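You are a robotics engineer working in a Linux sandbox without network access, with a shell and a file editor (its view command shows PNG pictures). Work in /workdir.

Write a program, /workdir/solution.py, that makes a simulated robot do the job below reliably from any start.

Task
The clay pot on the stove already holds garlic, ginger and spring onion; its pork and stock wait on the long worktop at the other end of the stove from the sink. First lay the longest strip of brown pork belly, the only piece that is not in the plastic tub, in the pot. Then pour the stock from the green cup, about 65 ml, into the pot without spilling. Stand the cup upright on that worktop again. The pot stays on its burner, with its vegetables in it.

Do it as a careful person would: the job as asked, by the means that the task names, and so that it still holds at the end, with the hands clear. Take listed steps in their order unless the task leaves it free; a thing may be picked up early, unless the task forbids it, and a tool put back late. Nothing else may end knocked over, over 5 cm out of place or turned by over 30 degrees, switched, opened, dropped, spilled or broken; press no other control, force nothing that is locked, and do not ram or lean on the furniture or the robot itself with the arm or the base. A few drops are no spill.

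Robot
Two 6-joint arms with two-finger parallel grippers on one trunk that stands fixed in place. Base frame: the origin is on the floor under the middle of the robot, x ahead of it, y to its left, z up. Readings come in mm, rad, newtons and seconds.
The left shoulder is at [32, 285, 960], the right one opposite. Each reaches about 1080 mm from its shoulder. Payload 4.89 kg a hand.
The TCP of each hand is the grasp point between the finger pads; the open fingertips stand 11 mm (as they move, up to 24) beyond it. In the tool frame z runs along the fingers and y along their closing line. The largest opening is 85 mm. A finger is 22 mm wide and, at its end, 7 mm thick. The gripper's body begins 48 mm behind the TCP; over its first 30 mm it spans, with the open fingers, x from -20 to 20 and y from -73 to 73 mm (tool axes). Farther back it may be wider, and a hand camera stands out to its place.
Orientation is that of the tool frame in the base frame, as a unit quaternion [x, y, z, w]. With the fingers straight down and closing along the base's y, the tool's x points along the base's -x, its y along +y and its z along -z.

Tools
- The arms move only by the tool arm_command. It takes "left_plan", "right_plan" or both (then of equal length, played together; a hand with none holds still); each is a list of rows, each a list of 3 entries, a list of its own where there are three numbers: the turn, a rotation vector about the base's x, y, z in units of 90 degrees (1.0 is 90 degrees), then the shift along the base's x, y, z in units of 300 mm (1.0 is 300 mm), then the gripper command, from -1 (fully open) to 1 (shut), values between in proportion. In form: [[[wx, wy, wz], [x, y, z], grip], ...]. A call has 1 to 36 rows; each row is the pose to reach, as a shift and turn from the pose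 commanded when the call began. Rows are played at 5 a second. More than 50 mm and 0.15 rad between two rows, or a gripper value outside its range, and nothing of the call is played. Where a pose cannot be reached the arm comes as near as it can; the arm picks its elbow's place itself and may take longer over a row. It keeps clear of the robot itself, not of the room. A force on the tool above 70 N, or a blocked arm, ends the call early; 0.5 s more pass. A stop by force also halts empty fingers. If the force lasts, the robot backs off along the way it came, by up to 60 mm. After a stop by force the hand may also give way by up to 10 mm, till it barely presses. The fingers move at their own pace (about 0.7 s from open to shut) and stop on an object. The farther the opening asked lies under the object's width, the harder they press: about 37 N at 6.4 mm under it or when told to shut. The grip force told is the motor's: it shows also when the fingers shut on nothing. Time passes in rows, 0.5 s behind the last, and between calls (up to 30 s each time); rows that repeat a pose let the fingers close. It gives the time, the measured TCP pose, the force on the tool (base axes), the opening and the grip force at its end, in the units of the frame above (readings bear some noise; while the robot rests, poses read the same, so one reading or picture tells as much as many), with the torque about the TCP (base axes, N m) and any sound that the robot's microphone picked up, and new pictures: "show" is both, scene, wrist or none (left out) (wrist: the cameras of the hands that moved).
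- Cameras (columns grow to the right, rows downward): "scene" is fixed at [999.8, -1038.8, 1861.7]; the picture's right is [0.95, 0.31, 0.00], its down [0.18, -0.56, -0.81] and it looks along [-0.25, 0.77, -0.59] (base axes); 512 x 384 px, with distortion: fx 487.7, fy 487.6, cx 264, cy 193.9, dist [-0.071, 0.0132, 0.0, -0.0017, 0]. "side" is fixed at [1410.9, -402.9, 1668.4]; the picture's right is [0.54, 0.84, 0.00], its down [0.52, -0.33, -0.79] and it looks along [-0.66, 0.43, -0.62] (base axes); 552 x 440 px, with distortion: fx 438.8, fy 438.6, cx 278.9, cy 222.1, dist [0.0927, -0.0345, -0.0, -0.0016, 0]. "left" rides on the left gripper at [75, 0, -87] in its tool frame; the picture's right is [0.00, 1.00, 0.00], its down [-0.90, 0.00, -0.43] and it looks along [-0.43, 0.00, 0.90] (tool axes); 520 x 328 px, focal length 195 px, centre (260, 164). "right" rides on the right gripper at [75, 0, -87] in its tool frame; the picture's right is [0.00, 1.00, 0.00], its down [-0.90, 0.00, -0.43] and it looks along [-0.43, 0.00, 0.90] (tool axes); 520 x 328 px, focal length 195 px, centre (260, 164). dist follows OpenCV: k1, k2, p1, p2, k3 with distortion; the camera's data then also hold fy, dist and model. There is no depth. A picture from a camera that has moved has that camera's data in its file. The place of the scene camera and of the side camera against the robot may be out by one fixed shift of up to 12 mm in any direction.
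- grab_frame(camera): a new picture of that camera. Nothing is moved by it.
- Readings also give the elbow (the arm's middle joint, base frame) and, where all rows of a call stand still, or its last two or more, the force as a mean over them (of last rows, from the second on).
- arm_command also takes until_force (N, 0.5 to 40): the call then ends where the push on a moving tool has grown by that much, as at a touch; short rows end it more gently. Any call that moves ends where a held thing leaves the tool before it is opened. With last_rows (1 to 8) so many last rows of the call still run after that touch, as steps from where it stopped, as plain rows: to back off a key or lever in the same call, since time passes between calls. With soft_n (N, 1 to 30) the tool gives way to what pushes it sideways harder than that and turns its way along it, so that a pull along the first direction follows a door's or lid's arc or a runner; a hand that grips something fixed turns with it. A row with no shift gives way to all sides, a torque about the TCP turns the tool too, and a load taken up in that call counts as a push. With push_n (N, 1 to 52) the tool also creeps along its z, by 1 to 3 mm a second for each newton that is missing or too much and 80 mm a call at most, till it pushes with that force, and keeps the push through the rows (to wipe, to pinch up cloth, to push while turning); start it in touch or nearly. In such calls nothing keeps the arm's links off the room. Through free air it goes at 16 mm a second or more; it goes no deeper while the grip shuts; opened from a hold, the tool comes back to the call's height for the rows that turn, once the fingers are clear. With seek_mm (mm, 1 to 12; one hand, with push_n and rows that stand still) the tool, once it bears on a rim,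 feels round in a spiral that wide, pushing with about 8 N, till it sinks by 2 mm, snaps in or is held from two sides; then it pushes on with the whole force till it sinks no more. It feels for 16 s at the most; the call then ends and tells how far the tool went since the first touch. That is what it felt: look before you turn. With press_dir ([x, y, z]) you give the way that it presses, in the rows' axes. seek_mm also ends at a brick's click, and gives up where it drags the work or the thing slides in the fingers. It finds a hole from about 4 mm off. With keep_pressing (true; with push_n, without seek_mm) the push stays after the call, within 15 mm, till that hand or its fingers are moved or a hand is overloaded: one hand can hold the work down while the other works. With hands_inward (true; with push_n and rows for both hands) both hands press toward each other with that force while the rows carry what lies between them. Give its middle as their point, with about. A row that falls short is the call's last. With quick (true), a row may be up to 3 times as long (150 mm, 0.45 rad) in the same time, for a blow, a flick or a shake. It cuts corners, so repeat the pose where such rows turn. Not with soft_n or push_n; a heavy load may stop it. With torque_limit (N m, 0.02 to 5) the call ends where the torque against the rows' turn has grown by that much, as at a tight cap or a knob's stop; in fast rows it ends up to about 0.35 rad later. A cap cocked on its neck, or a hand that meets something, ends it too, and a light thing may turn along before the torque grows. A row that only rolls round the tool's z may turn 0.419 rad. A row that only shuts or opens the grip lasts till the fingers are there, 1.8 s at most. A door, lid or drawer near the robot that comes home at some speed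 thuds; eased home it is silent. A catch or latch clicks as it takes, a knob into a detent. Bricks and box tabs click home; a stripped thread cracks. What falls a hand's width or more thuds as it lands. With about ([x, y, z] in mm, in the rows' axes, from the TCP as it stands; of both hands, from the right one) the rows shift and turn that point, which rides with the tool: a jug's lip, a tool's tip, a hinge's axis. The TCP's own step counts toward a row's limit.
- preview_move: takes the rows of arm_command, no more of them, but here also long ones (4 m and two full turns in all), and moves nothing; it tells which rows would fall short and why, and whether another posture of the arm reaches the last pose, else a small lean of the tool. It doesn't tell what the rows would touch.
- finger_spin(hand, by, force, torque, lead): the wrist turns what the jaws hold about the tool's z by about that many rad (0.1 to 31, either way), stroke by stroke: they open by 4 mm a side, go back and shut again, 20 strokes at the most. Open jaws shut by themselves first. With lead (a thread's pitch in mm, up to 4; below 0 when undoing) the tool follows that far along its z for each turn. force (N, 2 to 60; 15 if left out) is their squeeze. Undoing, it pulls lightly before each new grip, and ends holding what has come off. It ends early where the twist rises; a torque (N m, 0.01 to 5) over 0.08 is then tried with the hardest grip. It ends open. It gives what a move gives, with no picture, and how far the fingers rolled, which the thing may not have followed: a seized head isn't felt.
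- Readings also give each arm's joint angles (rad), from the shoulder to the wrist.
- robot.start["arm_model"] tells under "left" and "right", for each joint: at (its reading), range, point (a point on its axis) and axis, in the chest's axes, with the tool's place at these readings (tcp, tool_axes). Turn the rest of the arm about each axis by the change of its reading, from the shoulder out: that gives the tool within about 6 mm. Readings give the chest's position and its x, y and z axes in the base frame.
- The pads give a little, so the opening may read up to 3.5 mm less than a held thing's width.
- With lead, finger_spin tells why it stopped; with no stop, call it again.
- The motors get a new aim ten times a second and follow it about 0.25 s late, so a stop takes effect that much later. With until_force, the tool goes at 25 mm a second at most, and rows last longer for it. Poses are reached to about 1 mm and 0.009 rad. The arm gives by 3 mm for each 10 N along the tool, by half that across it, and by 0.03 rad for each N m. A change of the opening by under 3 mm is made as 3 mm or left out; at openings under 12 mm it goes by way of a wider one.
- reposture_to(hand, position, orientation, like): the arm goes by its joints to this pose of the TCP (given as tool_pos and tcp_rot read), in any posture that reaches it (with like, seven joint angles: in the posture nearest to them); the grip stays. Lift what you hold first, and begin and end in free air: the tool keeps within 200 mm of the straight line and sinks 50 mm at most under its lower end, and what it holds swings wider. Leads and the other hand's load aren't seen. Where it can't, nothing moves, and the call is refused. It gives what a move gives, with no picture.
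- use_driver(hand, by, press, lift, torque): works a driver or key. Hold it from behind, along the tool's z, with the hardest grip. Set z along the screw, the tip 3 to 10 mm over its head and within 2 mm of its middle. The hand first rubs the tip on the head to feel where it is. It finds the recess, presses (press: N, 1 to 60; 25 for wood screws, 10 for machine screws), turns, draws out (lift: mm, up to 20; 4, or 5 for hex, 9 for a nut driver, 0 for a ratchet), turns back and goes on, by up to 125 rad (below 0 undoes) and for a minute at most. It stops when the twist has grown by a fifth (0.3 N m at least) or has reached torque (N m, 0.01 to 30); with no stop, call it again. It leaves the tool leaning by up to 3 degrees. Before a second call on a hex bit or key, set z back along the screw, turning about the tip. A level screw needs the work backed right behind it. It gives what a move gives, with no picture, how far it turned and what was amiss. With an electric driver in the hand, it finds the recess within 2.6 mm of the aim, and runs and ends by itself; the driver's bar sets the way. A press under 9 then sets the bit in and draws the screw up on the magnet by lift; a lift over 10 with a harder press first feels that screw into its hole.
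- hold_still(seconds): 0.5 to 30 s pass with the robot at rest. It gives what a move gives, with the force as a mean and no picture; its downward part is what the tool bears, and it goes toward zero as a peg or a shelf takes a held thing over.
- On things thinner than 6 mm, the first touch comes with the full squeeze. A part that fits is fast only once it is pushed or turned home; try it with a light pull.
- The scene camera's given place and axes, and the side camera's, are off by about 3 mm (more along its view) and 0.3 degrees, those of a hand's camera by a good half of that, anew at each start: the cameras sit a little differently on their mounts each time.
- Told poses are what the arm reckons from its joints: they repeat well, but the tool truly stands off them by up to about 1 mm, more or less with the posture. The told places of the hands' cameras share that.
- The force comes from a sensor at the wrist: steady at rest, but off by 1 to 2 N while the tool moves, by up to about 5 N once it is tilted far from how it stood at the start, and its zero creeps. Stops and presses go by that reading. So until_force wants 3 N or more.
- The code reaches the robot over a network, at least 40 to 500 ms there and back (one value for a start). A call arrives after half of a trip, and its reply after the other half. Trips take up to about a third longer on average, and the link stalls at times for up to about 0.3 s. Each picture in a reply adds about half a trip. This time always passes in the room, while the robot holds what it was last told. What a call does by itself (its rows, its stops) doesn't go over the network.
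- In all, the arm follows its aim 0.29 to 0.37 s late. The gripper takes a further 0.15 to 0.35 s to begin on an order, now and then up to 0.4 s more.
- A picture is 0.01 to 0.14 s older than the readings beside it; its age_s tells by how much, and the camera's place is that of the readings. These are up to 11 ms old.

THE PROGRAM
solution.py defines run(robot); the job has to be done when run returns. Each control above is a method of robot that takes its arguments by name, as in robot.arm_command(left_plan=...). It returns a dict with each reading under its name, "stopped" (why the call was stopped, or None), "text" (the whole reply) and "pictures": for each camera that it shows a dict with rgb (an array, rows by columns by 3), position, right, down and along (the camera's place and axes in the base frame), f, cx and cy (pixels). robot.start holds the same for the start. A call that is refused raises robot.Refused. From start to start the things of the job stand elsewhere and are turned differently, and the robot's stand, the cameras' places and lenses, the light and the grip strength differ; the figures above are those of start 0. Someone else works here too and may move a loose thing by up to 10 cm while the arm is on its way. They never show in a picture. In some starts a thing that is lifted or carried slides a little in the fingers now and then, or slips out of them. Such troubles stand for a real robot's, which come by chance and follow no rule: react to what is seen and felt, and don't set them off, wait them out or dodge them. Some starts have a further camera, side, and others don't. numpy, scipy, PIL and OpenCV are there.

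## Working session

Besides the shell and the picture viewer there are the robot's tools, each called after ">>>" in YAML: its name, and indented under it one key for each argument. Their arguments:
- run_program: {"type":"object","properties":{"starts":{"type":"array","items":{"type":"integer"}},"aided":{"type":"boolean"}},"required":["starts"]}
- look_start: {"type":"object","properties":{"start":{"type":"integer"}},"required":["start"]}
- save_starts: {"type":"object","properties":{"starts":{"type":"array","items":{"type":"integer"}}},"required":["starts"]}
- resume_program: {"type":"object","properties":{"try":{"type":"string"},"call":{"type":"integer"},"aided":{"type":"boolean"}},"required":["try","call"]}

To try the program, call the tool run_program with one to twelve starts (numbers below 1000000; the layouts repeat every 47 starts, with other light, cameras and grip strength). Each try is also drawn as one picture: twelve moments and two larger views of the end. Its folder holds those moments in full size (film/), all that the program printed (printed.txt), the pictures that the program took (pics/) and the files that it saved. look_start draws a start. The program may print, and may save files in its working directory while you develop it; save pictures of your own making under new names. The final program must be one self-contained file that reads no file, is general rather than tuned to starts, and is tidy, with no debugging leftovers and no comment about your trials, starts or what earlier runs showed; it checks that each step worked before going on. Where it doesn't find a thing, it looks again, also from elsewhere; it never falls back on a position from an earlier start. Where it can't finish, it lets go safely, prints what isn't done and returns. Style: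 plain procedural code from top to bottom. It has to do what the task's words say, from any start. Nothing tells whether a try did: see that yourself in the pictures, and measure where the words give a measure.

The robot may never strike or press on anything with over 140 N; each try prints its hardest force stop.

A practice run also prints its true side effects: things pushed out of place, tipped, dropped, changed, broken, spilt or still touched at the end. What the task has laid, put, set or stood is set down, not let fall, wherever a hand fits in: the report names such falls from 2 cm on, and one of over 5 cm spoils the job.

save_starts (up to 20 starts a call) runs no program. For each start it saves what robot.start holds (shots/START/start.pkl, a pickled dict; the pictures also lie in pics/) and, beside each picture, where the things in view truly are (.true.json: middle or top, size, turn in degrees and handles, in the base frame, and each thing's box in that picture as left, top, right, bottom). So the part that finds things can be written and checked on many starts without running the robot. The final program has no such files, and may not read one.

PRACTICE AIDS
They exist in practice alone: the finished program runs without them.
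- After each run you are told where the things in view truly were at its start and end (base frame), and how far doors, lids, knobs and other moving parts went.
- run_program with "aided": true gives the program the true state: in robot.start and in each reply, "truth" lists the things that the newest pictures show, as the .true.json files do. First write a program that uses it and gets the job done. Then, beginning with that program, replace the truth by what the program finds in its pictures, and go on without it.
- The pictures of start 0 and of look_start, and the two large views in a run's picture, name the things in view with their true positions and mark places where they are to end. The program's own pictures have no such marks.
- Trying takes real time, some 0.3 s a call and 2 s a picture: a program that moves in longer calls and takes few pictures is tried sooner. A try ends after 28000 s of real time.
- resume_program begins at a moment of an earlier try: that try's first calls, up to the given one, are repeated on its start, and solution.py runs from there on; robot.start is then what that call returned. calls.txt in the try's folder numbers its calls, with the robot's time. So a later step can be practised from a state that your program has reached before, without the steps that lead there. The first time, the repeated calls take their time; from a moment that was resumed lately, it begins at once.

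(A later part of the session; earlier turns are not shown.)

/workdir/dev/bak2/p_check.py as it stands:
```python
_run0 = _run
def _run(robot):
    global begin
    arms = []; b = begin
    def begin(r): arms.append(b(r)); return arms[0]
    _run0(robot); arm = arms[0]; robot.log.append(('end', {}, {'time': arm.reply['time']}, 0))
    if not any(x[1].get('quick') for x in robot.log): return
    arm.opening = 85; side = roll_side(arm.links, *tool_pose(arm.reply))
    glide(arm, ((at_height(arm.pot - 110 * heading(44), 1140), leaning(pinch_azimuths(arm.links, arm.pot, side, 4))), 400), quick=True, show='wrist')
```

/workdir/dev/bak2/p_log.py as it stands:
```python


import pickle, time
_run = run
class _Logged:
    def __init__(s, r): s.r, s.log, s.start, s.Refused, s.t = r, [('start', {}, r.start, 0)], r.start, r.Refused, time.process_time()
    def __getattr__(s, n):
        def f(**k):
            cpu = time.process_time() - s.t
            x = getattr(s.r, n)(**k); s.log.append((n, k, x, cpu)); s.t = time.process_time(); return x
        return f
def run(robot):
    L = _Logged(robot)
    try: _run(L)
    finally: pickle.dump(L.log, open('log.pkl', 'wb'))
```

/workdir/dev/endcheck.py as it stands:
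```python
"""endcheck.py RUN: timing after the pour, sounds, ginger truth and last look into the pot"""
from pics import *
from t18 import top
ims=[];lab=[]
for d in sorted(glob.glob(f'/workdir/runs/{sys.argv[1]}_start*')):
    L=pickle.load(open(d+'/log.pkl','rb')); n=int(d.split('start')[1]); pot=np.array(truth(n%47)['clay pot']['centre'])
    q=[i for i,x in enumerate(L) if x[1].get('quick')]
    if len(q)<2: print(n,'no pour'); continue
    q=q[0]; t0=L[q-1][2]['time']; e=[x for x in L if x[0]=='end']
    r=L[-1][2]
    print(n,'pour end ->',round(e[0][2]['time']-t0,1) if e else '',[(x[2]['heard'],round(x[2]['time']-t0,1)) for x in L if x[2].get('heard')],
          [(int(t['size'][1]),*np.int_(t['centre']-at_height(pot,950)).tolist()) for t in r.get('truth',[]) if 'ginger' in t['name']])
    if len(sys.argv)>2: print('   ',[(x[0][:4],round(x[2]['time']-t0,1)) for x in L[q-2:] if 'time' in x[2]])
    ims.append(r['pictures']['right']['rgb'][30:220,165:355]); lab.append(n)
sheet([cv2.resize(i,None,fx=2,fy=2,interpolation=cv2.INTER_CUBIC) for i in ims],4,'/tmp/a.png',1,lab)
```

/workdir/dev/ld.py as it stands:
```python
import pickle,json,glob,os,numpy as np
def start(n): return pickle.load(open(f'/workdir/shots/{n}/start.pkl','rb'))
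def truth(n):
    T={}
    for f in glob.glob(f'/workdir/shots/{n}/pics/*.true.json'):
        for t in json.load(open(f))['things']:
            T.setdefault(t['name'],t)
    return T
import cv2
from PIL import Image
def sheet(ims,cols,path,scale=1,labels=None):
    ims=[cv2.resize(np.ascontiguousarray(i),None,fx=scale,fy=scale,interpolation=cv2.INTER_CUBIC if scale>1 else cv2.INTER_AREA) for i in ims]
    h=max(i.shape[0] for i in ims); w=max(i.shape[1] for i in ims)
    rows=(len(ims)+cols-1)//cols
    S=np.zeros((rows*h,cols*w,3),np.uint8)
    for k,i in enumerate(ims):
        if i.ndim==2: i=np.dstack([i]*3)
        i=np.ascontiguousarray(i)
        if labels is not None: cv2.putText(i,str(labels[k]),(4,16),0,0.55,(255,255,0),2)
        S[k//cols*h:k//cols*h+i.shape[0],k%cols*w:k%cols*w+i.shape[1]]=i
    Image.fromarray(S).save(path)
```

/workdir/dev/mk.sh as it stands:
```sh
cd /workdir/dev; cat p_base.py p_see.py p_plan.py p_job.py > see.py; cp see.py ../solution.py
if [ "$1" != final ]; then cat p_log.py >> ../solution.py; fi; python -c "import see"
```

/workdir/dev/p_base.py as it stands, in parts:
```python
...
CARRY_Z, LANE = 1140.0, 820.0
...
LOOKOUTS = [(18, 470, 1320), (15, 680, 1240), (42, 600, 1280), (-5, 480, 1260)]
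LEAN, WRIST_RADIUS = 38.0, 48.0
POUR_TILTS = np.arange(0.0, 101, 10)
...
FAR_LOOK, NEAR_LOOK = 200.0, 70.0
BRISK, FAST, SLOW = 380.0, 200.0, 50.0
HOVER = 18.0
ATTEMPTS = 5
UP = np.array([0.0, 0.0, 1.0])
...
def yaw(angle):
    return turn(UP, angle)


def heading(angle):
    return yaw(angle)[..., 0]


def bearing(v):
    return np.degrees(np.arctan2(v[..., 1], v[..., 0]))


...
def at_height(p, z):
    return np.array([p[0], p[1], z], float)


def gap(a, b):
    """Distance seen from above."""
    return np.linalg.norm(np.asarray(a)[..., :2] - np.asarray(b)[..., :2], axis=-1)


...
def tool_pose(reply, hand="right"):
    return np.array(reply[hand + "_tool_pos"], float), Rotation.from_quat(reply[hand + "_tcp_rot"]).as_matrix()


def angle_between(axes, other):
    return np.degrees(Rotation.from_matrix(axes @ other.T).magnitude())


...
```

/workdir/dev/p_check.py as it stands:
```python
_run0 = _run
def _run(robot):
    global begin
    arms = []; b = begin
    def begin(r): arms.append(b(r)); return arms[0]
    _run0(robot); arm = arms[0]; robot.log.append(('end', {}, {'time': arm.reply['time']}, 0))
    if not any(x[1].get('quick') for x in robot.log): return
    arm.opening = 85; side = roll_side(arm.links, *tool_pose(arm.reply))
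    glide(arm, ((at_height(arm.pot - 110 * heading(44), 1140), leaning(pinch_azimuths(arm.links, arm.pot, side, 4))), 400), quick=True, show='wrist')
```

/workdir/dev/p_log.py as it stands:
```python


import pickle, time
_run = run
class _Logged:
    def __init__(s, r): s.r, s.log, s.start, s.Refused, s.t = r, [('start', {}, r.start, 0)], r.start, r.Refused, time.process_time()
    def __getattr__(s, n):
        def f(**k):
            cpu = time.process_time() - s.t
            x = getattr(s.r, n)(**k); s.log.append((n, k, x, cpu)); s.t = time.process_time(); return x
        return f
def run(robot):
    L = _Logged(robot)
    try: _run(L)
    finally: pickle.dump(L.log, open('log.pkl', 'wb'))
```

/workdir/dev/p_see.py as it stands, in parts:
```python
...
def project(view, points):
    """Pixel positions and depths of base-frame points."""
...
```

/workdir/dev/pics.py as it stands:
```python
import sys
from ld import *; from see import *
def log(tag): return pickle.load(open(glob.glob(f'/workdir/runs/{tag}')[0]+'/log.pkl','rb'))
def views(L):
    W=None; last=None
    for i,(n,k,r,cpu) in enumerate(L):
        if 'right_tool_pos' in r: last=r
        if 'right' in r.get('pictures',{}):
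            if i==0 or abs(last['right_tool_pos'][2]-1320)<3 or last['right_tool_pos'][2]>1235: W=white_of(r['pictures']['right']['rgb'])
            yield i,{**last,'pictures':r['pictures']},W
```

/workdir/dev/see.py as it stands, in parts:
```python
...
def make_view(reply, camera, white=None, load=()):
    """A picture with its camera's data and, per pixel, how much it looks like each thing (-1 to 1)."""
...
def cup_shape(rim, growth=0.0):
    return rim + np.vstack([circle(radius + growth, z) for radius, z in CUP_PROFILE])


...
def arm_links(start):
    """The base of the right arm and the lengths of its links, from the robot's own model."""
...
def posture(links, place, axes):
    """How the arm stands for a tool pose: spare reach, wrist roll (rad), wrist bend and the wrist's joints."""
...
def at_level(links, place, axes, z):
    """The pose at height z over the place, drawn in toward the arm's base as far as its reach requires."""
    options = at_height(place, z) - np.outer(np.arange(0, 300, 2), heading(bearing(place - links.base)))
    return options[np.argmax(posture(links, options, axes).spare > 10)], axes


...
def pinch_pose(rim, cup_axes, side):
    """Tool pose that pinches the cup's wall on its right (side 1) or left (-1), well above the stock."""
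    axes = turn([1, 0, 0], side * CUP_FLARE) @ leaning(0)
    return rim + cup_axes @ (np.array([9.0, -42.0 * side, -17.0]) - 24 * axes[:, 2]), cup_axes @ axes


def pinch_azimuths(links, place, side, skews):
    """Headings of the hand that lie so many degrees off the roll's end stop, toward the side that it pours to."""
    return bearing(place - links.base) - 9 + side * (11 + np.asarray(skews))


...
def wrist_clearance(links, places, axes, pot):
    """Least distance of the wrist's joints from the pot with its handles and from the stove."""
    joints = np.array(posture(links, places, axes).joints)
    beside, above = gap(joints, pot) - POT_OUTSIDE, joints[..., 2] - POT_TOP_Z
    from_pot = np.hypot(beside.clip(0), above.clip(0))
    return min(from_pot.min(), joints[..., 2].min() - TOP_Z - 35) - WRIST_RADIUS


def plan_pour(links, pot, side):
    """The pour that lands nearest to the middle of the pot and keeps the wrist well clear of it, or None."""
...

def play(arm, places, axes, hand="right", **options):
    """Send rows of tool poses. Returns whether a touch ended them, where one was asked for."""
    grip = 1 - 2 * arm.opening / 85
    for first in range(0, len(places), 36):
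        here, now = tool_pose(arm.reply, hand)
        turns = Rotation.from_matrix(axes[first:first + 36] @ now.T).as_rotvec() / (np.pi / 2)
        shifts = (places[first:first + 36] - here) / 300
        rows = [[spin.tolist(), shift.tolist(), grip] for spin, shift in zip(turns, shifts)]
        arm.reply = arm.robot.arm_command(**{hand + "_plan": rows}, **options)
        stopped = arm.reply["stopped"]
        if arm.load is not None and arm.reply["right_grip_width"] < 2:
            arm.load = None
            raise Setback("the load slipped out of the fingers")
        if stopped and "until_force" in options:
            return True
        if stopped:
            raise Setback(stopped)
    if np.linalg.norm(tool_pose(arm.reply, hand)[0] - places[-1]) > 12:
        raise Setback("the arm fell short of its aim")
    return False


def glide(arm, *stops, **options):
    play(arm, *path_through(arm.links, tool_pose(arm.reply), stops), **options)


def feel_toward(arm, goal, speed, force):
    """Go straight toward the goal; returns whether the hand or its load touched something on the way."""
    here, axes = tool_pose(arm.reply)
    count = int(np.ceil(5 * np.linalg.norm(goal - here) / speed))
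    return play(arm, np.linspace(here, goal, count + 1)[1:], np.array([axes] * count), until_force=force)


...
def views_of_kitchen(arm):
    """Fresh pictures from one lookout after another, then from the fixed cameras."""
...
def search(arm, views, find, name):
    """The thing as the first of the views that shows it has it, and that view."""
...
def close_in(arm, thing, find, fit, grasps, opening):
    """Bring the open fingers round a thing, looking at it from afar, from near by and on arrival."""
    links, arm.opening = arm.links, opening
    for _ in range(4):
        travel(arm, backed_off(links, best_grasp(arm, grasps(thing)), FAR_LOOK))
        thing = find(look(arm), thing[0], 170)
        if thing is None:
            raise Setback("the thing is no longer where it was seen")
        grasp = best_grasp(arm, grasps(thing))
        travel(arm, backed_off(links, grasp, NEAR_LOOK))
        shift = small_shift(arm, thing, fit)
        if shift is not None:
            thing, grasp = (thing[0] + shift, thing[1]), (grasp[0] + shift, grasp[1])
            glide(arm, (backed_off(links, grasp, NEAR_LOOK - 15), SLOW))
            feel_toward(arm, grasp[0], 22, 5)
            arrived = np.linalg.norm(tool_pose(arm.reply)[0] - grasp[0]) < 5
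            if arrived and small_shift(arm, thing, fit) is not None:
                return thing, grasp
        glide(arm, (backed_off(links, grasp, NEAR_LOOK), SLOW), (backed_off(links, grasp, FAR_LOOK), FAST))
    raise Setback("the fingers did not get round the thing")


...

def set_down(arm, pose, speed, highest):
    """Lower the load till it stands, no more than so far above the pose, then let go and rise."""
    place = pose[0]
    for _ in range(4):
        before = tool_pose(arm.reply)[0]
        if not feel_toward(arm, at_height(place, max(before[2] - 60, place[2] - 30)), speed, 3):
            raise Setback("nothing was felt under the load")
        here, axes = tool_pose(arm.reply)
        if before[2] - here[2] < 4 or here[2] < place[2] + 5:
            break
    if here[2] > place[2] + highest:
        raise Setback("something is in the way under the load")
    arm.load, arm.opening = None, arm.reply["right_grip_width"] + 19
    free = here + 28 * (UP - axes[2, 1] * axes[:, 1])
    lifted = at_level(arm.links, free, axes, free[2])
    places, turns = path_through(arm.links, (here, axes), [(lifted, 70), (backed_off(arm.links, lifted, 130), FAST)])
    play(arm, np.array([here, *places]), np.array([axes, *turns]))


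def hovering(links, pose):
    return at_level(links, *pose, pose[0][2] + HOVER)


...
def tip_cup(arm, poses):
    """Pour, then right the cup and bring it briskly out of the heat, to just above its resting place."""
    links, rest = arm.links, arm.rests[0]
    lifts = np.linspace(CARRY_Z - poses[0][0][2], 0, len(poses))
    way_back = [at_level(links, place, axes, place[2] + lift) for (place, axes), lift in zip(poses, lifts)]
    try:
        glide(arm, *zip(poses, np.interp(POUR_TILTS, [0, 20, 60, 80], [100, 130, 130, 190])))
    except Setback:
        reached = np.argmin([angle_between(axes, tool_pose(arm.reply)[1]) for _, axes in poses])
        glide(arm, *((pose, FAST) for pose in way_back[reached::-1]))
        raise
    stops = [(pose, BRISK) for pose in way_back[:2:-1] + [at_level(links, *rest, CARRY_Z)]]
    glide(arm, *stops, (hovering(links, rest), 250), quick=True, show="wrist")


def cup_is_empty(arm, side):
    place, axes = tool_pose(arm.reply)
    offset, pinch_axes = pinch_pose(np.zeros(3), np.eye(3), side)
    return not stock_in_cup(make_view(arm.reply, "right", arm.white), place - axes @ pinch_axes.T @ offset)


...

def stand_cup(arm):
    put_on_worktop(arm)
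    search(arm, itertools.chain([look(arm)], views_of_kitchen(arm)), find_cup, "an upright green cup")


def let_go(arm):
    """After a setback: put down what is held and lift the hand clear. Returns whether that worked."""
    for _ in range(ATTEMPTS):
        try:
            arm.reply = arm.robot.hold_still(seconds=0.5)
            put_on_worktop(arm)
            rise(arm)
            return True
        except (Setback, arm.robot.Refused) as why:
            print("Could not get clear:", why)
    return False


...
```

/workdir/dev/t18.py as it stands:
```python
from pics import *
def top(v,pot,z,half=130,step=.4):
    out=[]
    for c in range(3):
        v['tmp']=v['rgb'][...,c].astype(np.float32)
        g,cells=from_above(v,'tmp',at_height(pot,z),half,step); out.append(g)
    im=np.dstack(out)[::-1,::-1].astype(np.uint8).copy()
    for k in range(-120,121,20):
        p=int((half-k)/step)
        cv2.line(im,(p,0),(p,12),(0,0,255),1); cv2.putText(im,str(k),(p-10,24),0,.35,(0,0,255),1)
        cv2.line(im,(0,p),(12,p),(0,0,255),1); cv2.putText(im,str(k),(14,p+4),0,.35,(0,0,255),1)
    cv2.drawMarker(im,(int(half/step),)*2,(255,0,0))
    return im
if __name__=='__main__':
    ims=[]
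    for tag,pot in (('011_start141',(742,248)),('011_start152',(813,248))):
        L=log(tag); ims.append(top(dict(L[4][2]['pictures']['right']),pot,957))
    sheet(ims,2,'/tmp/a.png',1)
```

View /tmp/a.png

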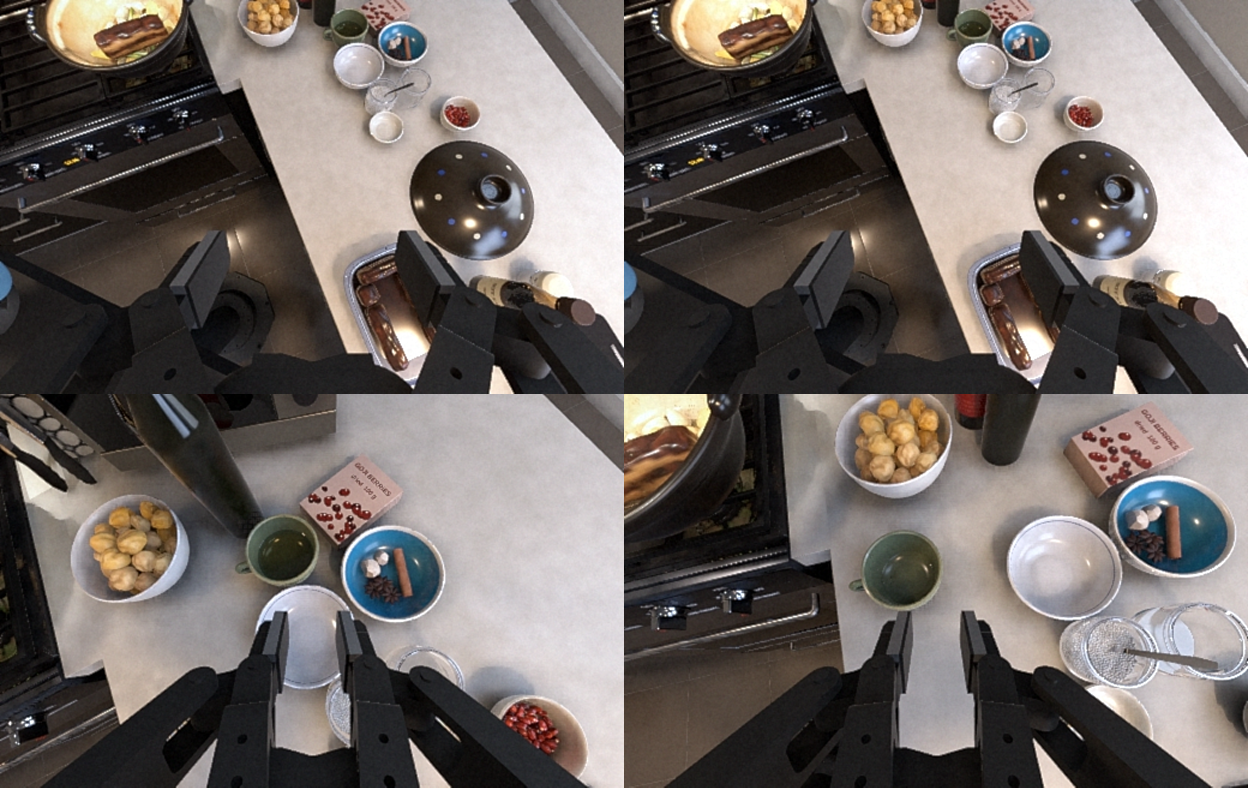

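```bash
cd /workdir/dev && python - <<'EOF'
def sub(f,a,b):
    s=open(f).read(); assert a in s,a; open(f,'w').write(s.replace(a,b))
def cut(f,a,b,new):
    s=open(f).read(); i=s.index(a); j=s.index(b,i); open(f,'w').write(s[:i]+new+s[j:])
sub('p_base.py','LEAN, WRIST_RADIUS = 38.0, 48.0','LEAN, WRIST_RADIUS = 41.0, 48.0')
sub('p_base.py','BRISK, FAST, SLOW = 380.0, 200.0, 50.0\nHOVER = 18.0','BRISK, FAST, SLOW = 560.0, 200.0, 50.0\nHOVER, DRAIN_SECONDS = 15.0, 0.5')
cut('p_job.py','def play(','    for first in range','''def play(arm, places, axes, hand="right", openings=None, **options):
    """Send rows of tool poses. Returns whether a touch ended them, where one was asked for."""
    grips = 1 - 2 * np.array(openings or [arm.opening] * len(places)) / 85
''')
sub('p_job.py','''        rows = [[spin.tolist(), shift.tolist(), grip] for spin, shift in zip(turns, shifts)]
''','''        rows = [list(row) for row in zip(turns.tolist(), shifts.tolist(), grips[first:].tolist())]
''')
sub('p_job.py','''    links, arm.opening = arm.links, opening
    for _ in range(4):
''','''    links, arm.opening = arm.links, opening
    thing = thing[0] - 25 * heading(bearing(thing[0] - links.base)), thing[1]  # a rough place may lie beyond reach
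    for _ in range(4):
''')
sub('p_job.py','''def set_down(arm, pose, speed, highest):''','''def release(arm, lower=0, **options):
    """Open the fingers and draw them up and back; with lower, after going down by up to that much to a touch."""
    here, axes = tool_pose(arm.reply)
    down = [here - depth * UP for depth in range(0, lower + 1, 5)]
    along_pads = UP - axes[2, 1] * axes[:, 1]
    away = [down[-1] + lift * along_pads - back * axes[:, 2] for lift, back in ((0, 0), (12, 0), (30, 0), (30, 40), (30, 80))]
    places = down[1:] + away[:1] + [at_level(arm.links, place, axes, place[2])[0] for place in away[1:]]
    held, arm.load, arm.opening = arm.opening, None, arm.reply["right_grip_width"] + 19
    if lower:
        options.update(until_force=4, last_rows=len(away))
    openings = [held] * len(down[1:]) + [arm.opening] * len(away)
    play(arm, np.array(places), np.array([axes] * len(places)), openings=openings, **options)


def set_down(arm, pose, speed, highest):''')
sub('p_job.py','''        here, axes = tool_pose(arm.reply)
        if before[2]''','''        here = tool_pose(arm.reply)[0]
        if before[2]''')
cut('p_job.py','''    arm.load, arm.opening = None, arm.reply["right_grip_width"] + 19
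    free''','\n\ndef hovering','    release(arm)\n')
cut('p_job.py','''    try:
        glide(arm, *zip(poses''','\n\ndef cup_is_empty','''    stops = list(zip(poses, np.interp(POUR_TILTS, [0, 30, 70], [100, 180, 270]))) + [(poses[-1], 1 / DRAIN_SECONDS)]
    stops += [(pose, BRISK) for pose in way_back[-2:5:-1] + [at_level(links, *rest, CARRY_Z)]]
    glide(arm, *stops, (hovering(links, rest), 340), quick=True, show="wrist")
''')
cut('p_job.py','def stand_cup','\n\ndef let_go','''def stand_cup(arm):
    views = views_of_kitchen(arm)
    if arm.load is not None:
        release(arm, lower=35, show="wrist")
        views = itertools.chain([make_view(arm.reply, "right", arm.white)], views)
    search(arm, views, find_cup, "an upright green cup")
''')
EOF
sh mk.sh; cat > t34.py <<'EOF'
from pics import *
import see
l=arm_links(start(0)); seen=set()
class Rb:
    def arm_command(s,**k): raise SystemExit
for n in range(47):
    T=truth(n); pot=at_height(T['clay pot']['centre'],1035); key=tuple(pot)
    if key in seen: continue
    seen.add(key)
    for side in (1,-1):
        poses=plan_pour(l,pot,side)
        if not poses: print(n,side,'no pour'); continue
        rim=at_height(pot+[38,-365,0],961); rest=pinch_pose(rim,yaw(pinch_azimuths(l,rim,side,6)),side)
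        st=at_level(l,*poses[0],CARRY_Z); out=[]
        see.play=lambda arm,P,A,**k: out.append((P,A))
        arm=SimpleNamespace(links=l,rests=[rest],reply={'right_tool_pos':st[0],'right_tcp_rot':Rotation.from_matrix(st[1]).as_quat()})
        see.tip_cup(arm,poses); P,A=out[0]
        off,pa=pinch_pose(np.zeros(3),np.eye(3),side); CA=A@pa.T; tilt=np.degrees(np.arccos(CA[:,2,2].clip(-1,1)))
        pts=np.einsum('nij,pj->npi',CA,cup_shape(-off))+P[:,None]
        near=gap(pts,pot)<200
        s=posture(l,P,A); lip=P-CA@off+side*46.5*CA[...,1]
        print(n,side,int(gap(pot,l.base)),'rows',len(P),'spare',int(s.spare.min()),'roll %.2f'%abs(s.roll).max(),'wrist',int(wrist_clearance(l,P,A,pot)),'cup over rim',int(pts[near][:,2].min()-1047),'step',int(np.linalg.norm(np.diff(P,axis=0),axis=1).max()),'%.2f'%max(np.radians(angle_between(a,c)) for a,c in zip(A,A[1:])),'lip',int(gap(lip[tilt.argmax()],pot)))
print(np.int_(tilt)); print(np.int_(P[:,2])); print(np.int_(gap(lip,pot)))
EOF
python t34.py
```

```text
0 1 954 rows 32 spare 12 roll 2.81 wrist 38 cup over rim 0 step 88 0.32 lip 10
0 -1 954 rows 31 spare 12 roll 2.90 wrist 36 cup over rim 0 step 88 0.32 lip 9
1 1 1054 rows 31 spare 10 roll 2.94 wrist 41 cup over rim 0 step 88 0.33 lip 50
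1 -1 no pour
2 1 954 rows 32 spare 12 roll 2.81 wrist 38 cup over rim 0 step 88 0.32 lip 10
2 -1 954 rows 31 spare 12 roll 2.90 wrist 36 cup over rim 0 step 88 0.32 lip 9
3 1 1004 rows 32 spare 13 roll 2.94 wrist 38 cup over rim 0 step 92 0.33 lip 10
3 -1 1004 rows 31 spare 11 roll 2.91 wrist 40 cup over rim 0 step 82 0.32 lip 49
11 1 1005 rows 32 spare 12 roll 2.94 wrist 38 cup over rim 0 step 91 0.33 lip 10
11 -1 1005 rows 31 spare 11 roll 2.91 wrist 40 cup over rim 0 step 83 0.32 lip 49
14 1 956 rows 32 spare 12 roll 2.82 wrist 38 cup over rim 0 step 88 0.32 lip 10
14 -1 956 rows 31 spare 12 roll 2.90 wrist 36 cup over rim 0 step 89 0.32 lip 9
21 1 1006 rows 32 spare 11 roll 2.94 wrist 38 cup over rim 0 step 91 0.33 lip 10
21 -1 1006 rows 31 spare 11 roll 2.91 wrist 40 cup over rim 0 step 83 0.32 lip 49
[ 0  0  0  2  5  9 14 19 25 31 38 45 53 61 70 79 87 94 98 96 88 76 60 42
 25 12  4  0  0  0  0]
[1135 1125 1115 1106 1104 1107 1114 1121 1128 1135 1142 1149 1156 1161
 1166 1168 1169 1168 1168 1169 1173 1174 1173 1167 1156 1130 1090 1047
 1006  983  977]
[121 118 115 112 110 110 110 110 110 110 110 110 110 110 110 109 109 109
 109 109 109 123 165 236 334 411 459 482 482 482 482]
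```

```bash
cd /workdir/dev && cat see.py p_log.py p_check.py > ../solution.py
```

```text
(no output)
```

>>> run_program:
  starts: [189,209,12]
  aided: true

```text
start 189: the program ran to its end; ended at 98 s after 42 calls; force stops 0; side effects: none; picture: runs/025_start189/film.png
truly, at the start (base frame, mm): long pork belly strip middle [821.0, -167.0, 934.0], turned -153.0 degrees; clay pot middle [813.0, 318.0, 993.0], turned -135.0 degrees; green cup middle [1044.0, -136.0, 935.0], turned 127.0 degrees; worktop top [686.0, -629.0, 910.0], turned -135.0 degrees; lid middle [574.0, -628.0, 1093.0], turned -135.0 degrees; soy sauce bottle middle [574.0, -628.0, 1004.0], turned -135.0 degrees; short pork belly piece middle [468.0, -542.0, 933.0], turned -135.0 degrees; red pork belly strip middle [418.0, -463.0, 936.0], turned -134.0 degrees; plastic tub middle [474.0, -474.0, 938.0], turned -135.0 degrees; thick pork belly piece middle [523.0, -489.0, 938.0], turned -135.0 degrees; pork belly cube middle [474.0, -406.0, 935.0], turned -130.0 degrees; narrow pork belly strip middle [529.0, -416.0, 935.0], turned -43.0 degrees; kitchen scale tare button middle [388.0, -805.0, 929.0], slid to -0.0 (shut 0.0, open 2.0); dial middle [622.0, -721.0, 958.0], turned to 0.0 degrees (shut 0.0, open 355.0); kitchen scale middle [488.0, -827.0, 919.0], turned -135.0 degrees; kitchen timer middle [622.0, -721.0, 927.0], turned -125.0 degrees
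truly, at the end (base frame, mm): long pork belly strip middle [807.0, 303.0, 980.0], turned -35.0 degrees; clay pot middle [813.0, 317.0, 993.0], turned -135.0 degrees; green cup middle [853.0, -49.0, 935.0], turned 139.0 degrees; worktop top [686.0, -629.0, 910.0], turned -135.0 degrees; ginger slice middle [749.0, 279.0, 953.0], turned 92.0 degrees; garlic clove middle [752.0, 303.0, 956.0], turned -8.0 degrees; spring onion piece middle [795.0, 251.0, 954.0], turned -19.0 degrees; spring onion piece middle [774.0, 298.0, 954.0], turned 105.0 degrees; spring onion piece middle [784.0, 308.0, 954.0], turned 97.0 degrees; spring onion piece middle [742.0, 326.0, 954.0], turned -115.0 degrees; spring onion piece middle [817.0, 288.0, 953.0], turned 61.0 degrees; spring onion piece middle [829.0, 275.0, 954.0], turned 88.0 degrees; spring onion piece middle [799.0, 323.0, 952.0], turned 86.0 degrees; spring onion piece middle [765.0, 339.0, 953.0], turned -125.0 degrees; spring onion piece middle [805.0, 341.0, 956.0], turned 103.0 degrees; spring onion piece middle [790.0, 347.0, 954.0], turned 90.0 degrees
truly, parts that move: kitchen scale tare button slides from 0 (shut) to 2 (open) mm: -0 at the start, -0 to -0 on the way, -0 at the end; dial turns from 0 (shut) to 355 (open) degrees: 0 at the start, 0 to 0 on the way, 0 at the end; front left burner knob turns from 0 (shut) to 270 (open) degrees: 0 at the start, 0 to 0 on the way, 0 at the end
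Setback: the arm fell short of its aim
Done.

start 209: the program ran to its end; ended at 97 s after 40 calls; force stops 0; side effects: spring onion on the floor; spring onion was pushed out of place; ginger slice was dropped, not set down; picture: runs/025_start209/film.png
truly, at the start (base frame, mm): long pork belly strip middle [678.0, -279.0, 934.0], turned -103.0 degrees; clay pot middle [813.0, 248.0, 993.0], turned -135.0 degrees; green cup middle [1044.0, -207.0, 935.0], turned 127.0 degrees; worktop top [686.0, -700.0, 910.0], turned -135.0 degrees
truly, at the end (base frame, mm): long pork belly strip middle [814.0, 253.0, 979.0], turned -46.0 degrees; clay pot middle [813.0, 248.0, 993.0], turned -135.0 degrees; green cup middle [857.0, -111.0, 935.0], turned 132.0 degrees; spring onion piece middle [741.0, 209.0, 954.0], turned 113.0 degrees; spring onion piece middle [746.0, 213.0, 954.0], turned -64.0 degrees; ginger slice middle [774.0, 209.0, 954.0], turned 156.0 degrees; spring onion piece middle [795.0, 177.0, 957.0], turned 149.0 degrees; garlic clove middle [727.0, 253.0, 955.0], turned -124.0 degrees; spring onion piece middle [749.0, 266.0, 957.0], turned 86.0 degrees; ginger slice middle [823.0, 189.0, 956.0], turned 140.0 degrees; spring onion piece middle [760.0, 257.0, 956.0], turned -91.0 degrees; ginger slice middle [734.0, 284.0, 960.0], turned -136.0 degrees; spring onion piece middle [817.0, 220.0, 953.0], turned 62.0 degrees; spring onion piece middle [789.0, 258.0, 953.0], turned 95.0 degrees; spring onion piece middle [770.0, 270.0, 954.0], turned 90.0 degrees; spring onion piece middle [799.0, 255.0, 952.0], turned 97.0 degrees
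truly, parts that move: cutlery drawer slides from 0 (shut) to 420 (open) mm: 0 at the start, 0 to 0 on the way, 0 at the end
Setback: the arm fell short of its aim
Done.

start 12: the program ran to its end; ended at 91 s after 40 calls; force stops 0; side effects: none; picture: runs/025_start12/film.png
truly, at the start (base frame, mm): long pork belly strip middle [730.0, -190.0, 934.0], turned 86.0 degrees; clay pot middle [742.0, 248.0, 993.0], turned -135.0 degrees; green cup middle [973.0, -207.0, 935.0], turned 127.0 degrees; worktop top [615.0, -700.0, 910.0], turned -135.0 degrees
truly, at the end (base frame, mm): long pork belly strip middle [738.0, 249.0, 980.0], turned 136.0 degrees; clay pot middle [742.0, 248.0, 993.0], turned -135.0 degrees; green cup middle [779.0, -118.0, 935.0], turned 135.0 degrees; worktop top [615.0, -700.0, 910.0], turned -135.0 degrees; spring onion piece middle [711.0, 182.0, 963.0], turned 114.0 degrees; ginger slice middle [678.0, 211.0, 954.0], turned -138.0 degrees; spring onion piece middle [716.0, 204.0, 954.0], turned 115.0 degrees; garlic clove middle [667.0, 241.0, 954.0], turned 93.0 degrees; spring onion piece middle [690.0, 233.0, 953.0], turned -67.0 degrees; ginger slice middle [758.0, 190.0, 957.0], turned -172.0 degrees; spring onion piece middle [724.0, 249.0, 953.0], turned 86.0 degrees; spring onion piece middle [748.0, 224.0, 953.0], turned 61.0 degrees; spring onion piece middle [734.0, 253.0, 952.0], turned 86.0 degrees; spring onion piece middle [678.0, 288.0, 958.0], turned 55.0 degrees; ginger slice middle [664.0, 303.0, 966.0], turned -141.0 degrees; spring onion piece middle [715.0, 273.0, 953.0], turned 80.0 degrees
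Setback: the arm fell short of its aim
Done.
```

```bash
cd /workdir/dev && python endcheck.py 025 v; python - <<'EOF'
from pics import *
for t in ('025_start209',):
    L=log(t)
    for i,(n,k,r,cpu) in enumerate(L):
        if 'right_tool_pos' in r and i>35: print(i,n[:4],len(k.get('right_plan',[])),round(r['time'],1),np.int_(r['right_tool_pos']),r['right_grip_width'],r.get('heard') or '',r['stopped'],'|',r['text'][:200].split('time:')[0])
EOF
```

```text
36 hold 0 87.9 [ 828 -196 1061] 26.1  None | 
37 arm_ 7 90.1 [ 828 -196 1139] 26.1  None | 
38 arm_ 13 93.5 [ 506 -274 1319] 85.1  None | 
41 arm_ 10 96.9 [ 735  173 1140] 85.1  None | Traceback (most recent call last):
  File "/workdir/dev/endcheck.py", line 9, in <module>
    q=q[0]; t0=L[q-1][2]['time']; e=[x for x in L if x[0]=='end']
               ~~~~~~~~~^^^^^^^^
KeyError: 'time'
```

View /tmp/a.png

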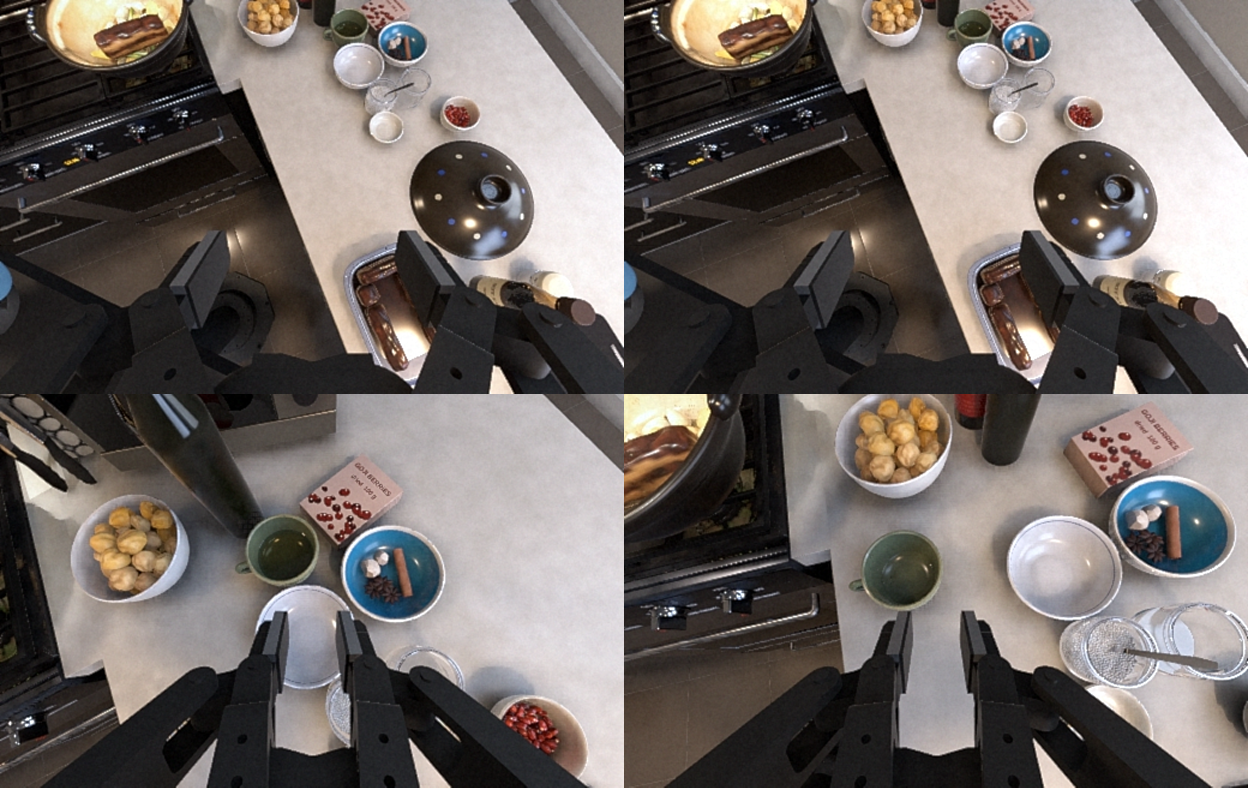

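```bash
cd /workdir/dev && cat > endcheck.py <<'EOF'
"""endcheck.py RUN: timing after the pour, sounds, and last look into the pot"""
from pics import *
ims=[];lab=[]
for d in sorted(glob.glob(f'/workdir/runs/{sys.argv[1]}_start*')):
    L=pickle.load(open(d+'/log.pkl','rb')); n=int(d.split('start')[1])
    q=[i for i,x in enumerate(L) if x[1].get('quick')]
    if not q: print(n,'no pour'); continue
    q=q[0]; t0=L[q][2]['time']; e=[x for x in L if x[0]=='end'] or [x for x in L if 'time' in x[2]][-1:]
    print(n,'hover -> end',round(e[0][2]['time']-t0,1),[(x[2]['heard'],round(x[2]['time']-t0,1)) for x in L if x[2].get('heard')])
    if len(sys.argv)>2: print('   ',[(x[0][:4],len(x[1].get('right_plan',[])),round(x[2]['time']-t0,1),int(x[2].get('right_tool_pos',[0]*3)[2]),x[2].get('right_grip_width')) for x in L[q-2:] if 'time' in x[2]])
    ims.append(L[-1][2]['pictures']['right']['rgb'][30:220,165:355]); lab.append(n)
sheet([cv2.resize(i,None,fx=2,fy=2,interpolation=cv2.INTER_CUBIC) for i in ims],4,'/tmp/a.png',1,lab)
EOF
python endcheck.py 025 v; python - <<'EOF'
from pics import *
L=log('025_start209')
for i in (34,35): print(repr(L[i][2]['text'][:330]), L[i][2]['stopped'], [k for k in L[i][2] if not k.startswith(('left','right'))])
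print(np.round([r[1][2]*300 for r in L[35][1]['right_plan']]))
EOF
```

```text
12 hover -> end 10.3 []
    [('arm_', 27, -7.3, 1138, 8.1), ('arm_', 32, 0.0, 977, 7.8), ('arm_', 12, 3.8, 1054, 26.7), ('hold', 0, 4.9, 1054, 26.7), ('arm_', 8, 7.2, 1140, 26.7), ('arm_', 12, 10.3, 1319, 85.2), ('end', 0, 10.3, 0, None), ('arm_', 10, 13.3, 1140, 85.2)]
189 hover -> end 10.6 []
    [('arm_', 28, -7.0, 1139, 8.1), ('arm_', 31, 0.0, 977, 8.1), ('arm_', 12, 3.8, 1053, 27.3), ('hold', 0, 4.9, 1054, 27.3), ('arm_', 8, 7.2, 1140, 27.3), ('arm_', 14, 10.6, 1319, 85.3), ('end', 0, 10.6, 0, None), ('arm_', 11, 13.7, 1139, 85.3)]
209 hover -> end 10.5 []
    [('arm_', 28, -7.5, 1138, 6.9), ('arm_', 32, 0.0, 977, 6.9), ('arm_', 12, 3.7, 1061, 26.1), ('hold', 0, 4.9, 1061, 26.1), ('arm_', 7, 7.1, 1139, 26.1), ('arm_', 13, 10.5, 1319, 85.1), ('end', 0, 10.5, 0, None), ('arm_', 10, 13.9, 1140, 85.1)]
'time: 83.0\nleft_tool_pos: [339.9, 560.1, 1306.6]\nleft_tcp_rot: [-0.001, 1.0, 0.0, 0.0]\nleft_wrist_force: [0.3, -0.2, -0.4]\nleft_torque: [0.03, 0.04, 0.01]\nleft_grip_width: 85.1\nleft_gripper_force: 0.0\nleft_joint angles: [-0.908, -0.38, 0.0, 1.433, 1.052, 1.571, -0.906]\nleft_elbow: [-32.1, 290.9, 1355.1]\nright_tool_pos: [870.7, -' None ['stopped', 'text', 'time', 'chest position', 'chest axes', 'truth', 'pictures']
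'time: 86.7\nleft_tool_pos: [339.9, 559.9, 1306.6]\nleft_tcp_rot: [0.0, 1.0, 0.0, 0.0]\nleft_wrist_force: [0.3, 0.0, -0.1]\nleft_torque: [0.0, 0.05, 0.0]\nleft_grip_width: 85.1\nleft_gripper_force: 0.1\nleft_joint angles: [-0.906, -0.38, 0.0, 1.433, 1.052, 1.571, -0.906]\nleft_elbow: [-32.0, 292.1, 1354.9]\nright_tool_pos: [828.1, -196.3,' None ['stopped', 'text', 'time', 'a touch in row 3; it went on from row 8', 'chest position', 'chest axes', 'truth', 'pictures']
[ -5. -10. -15. -20. -25. -30. -35. -35. -23.  -5.  25.  55.]
```

```bash
cd /workdir/dev && cat > t35.py <<'EOF'
from pics import *
ims=[];lab=[]
for tag in ['024_start209','024_start225','024_start205','021_start141','021_start152','021_start8','024_start190','024_start191','024_start194','024_start197','024_start203','024_start207','024_start216','024_start221','022_start14','022_start41']:
    L=log(tag); V=[(i,r,W) for i,r,W in views(L) if 20<r['right_grip_width']<30 and 1005<r['right_tool_pos'][2]<1025]
    i,r,W=V[-1]; ims.append(r['pictures']['right']['rgb'][60:200,120:300]); lab.append(tag[9:])
sheet([cv2.resize(i,None,fx=2,fy=2,interpolation=cv2.INTER_CUBIC) for i in ims],4,'/tmp/a.png',1,lab)
EOF
python t35.py
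```

```text
(no output)
```

View /tmp/a.png

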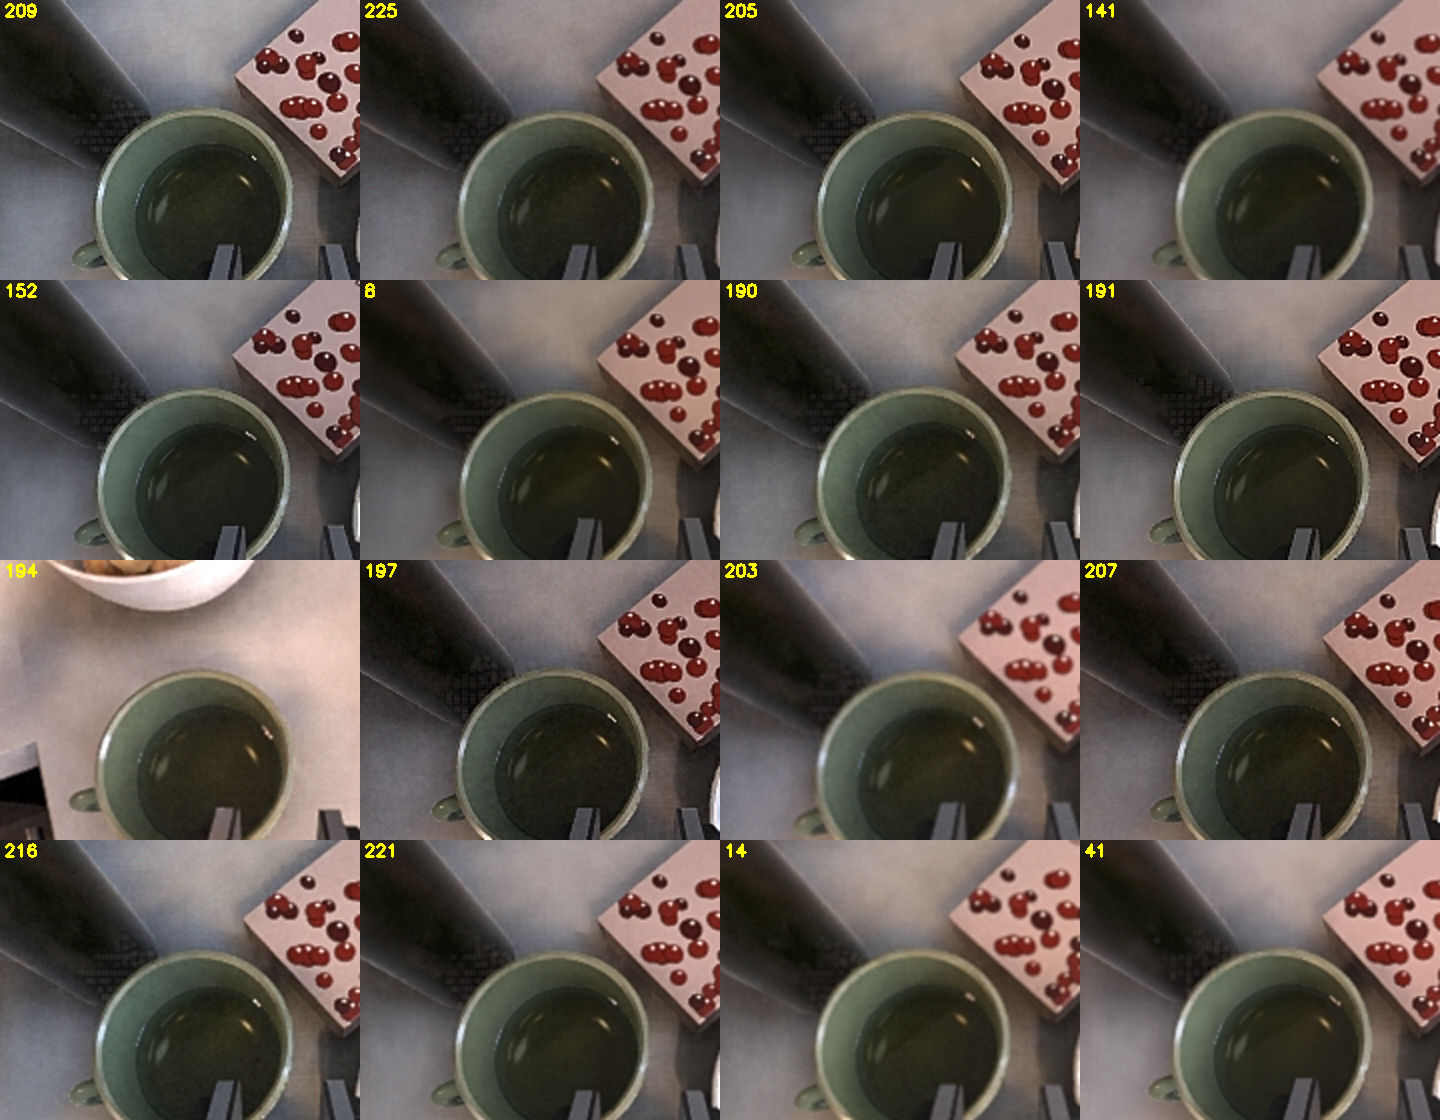

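```bash
cd /workdir/dev; cat > t36.py <<'EOF'
from pics import *
ims=[];lab=[]
for tag in sys.argv[1:]:
    L=log(tag); pot=at_height(truth(int(tag[9:])%47)['clay pot']['centre'],958)
    V=[(i,r,W) for i,r,W in views(L) if gap(r['right_tool_pos'],pot)<170 and r['right_grip_width']>80]
    for i,r,W in (V[0],V[-2],V[-1]):
        v=r['pictures']['right']; t=np.arange(-125,125,.5)
        cells=pot+np.stack(np.meshgrid(-t,-t,[0.],indexing='ij'),-1)[:,:,0]@yaw(52).T
        ims.append(cv2.remap(v['rgb'],project(v,cells)[0].astype(np.float32),None,cv2.INTER_CUBIC)); lab.append(f'{tag} {i}')
sheet(ims,3,'/tmp/a.png',1,lab)
EOF
python t36.py 025_start209 024_start209 024_start225
```

```text
(no output)
```

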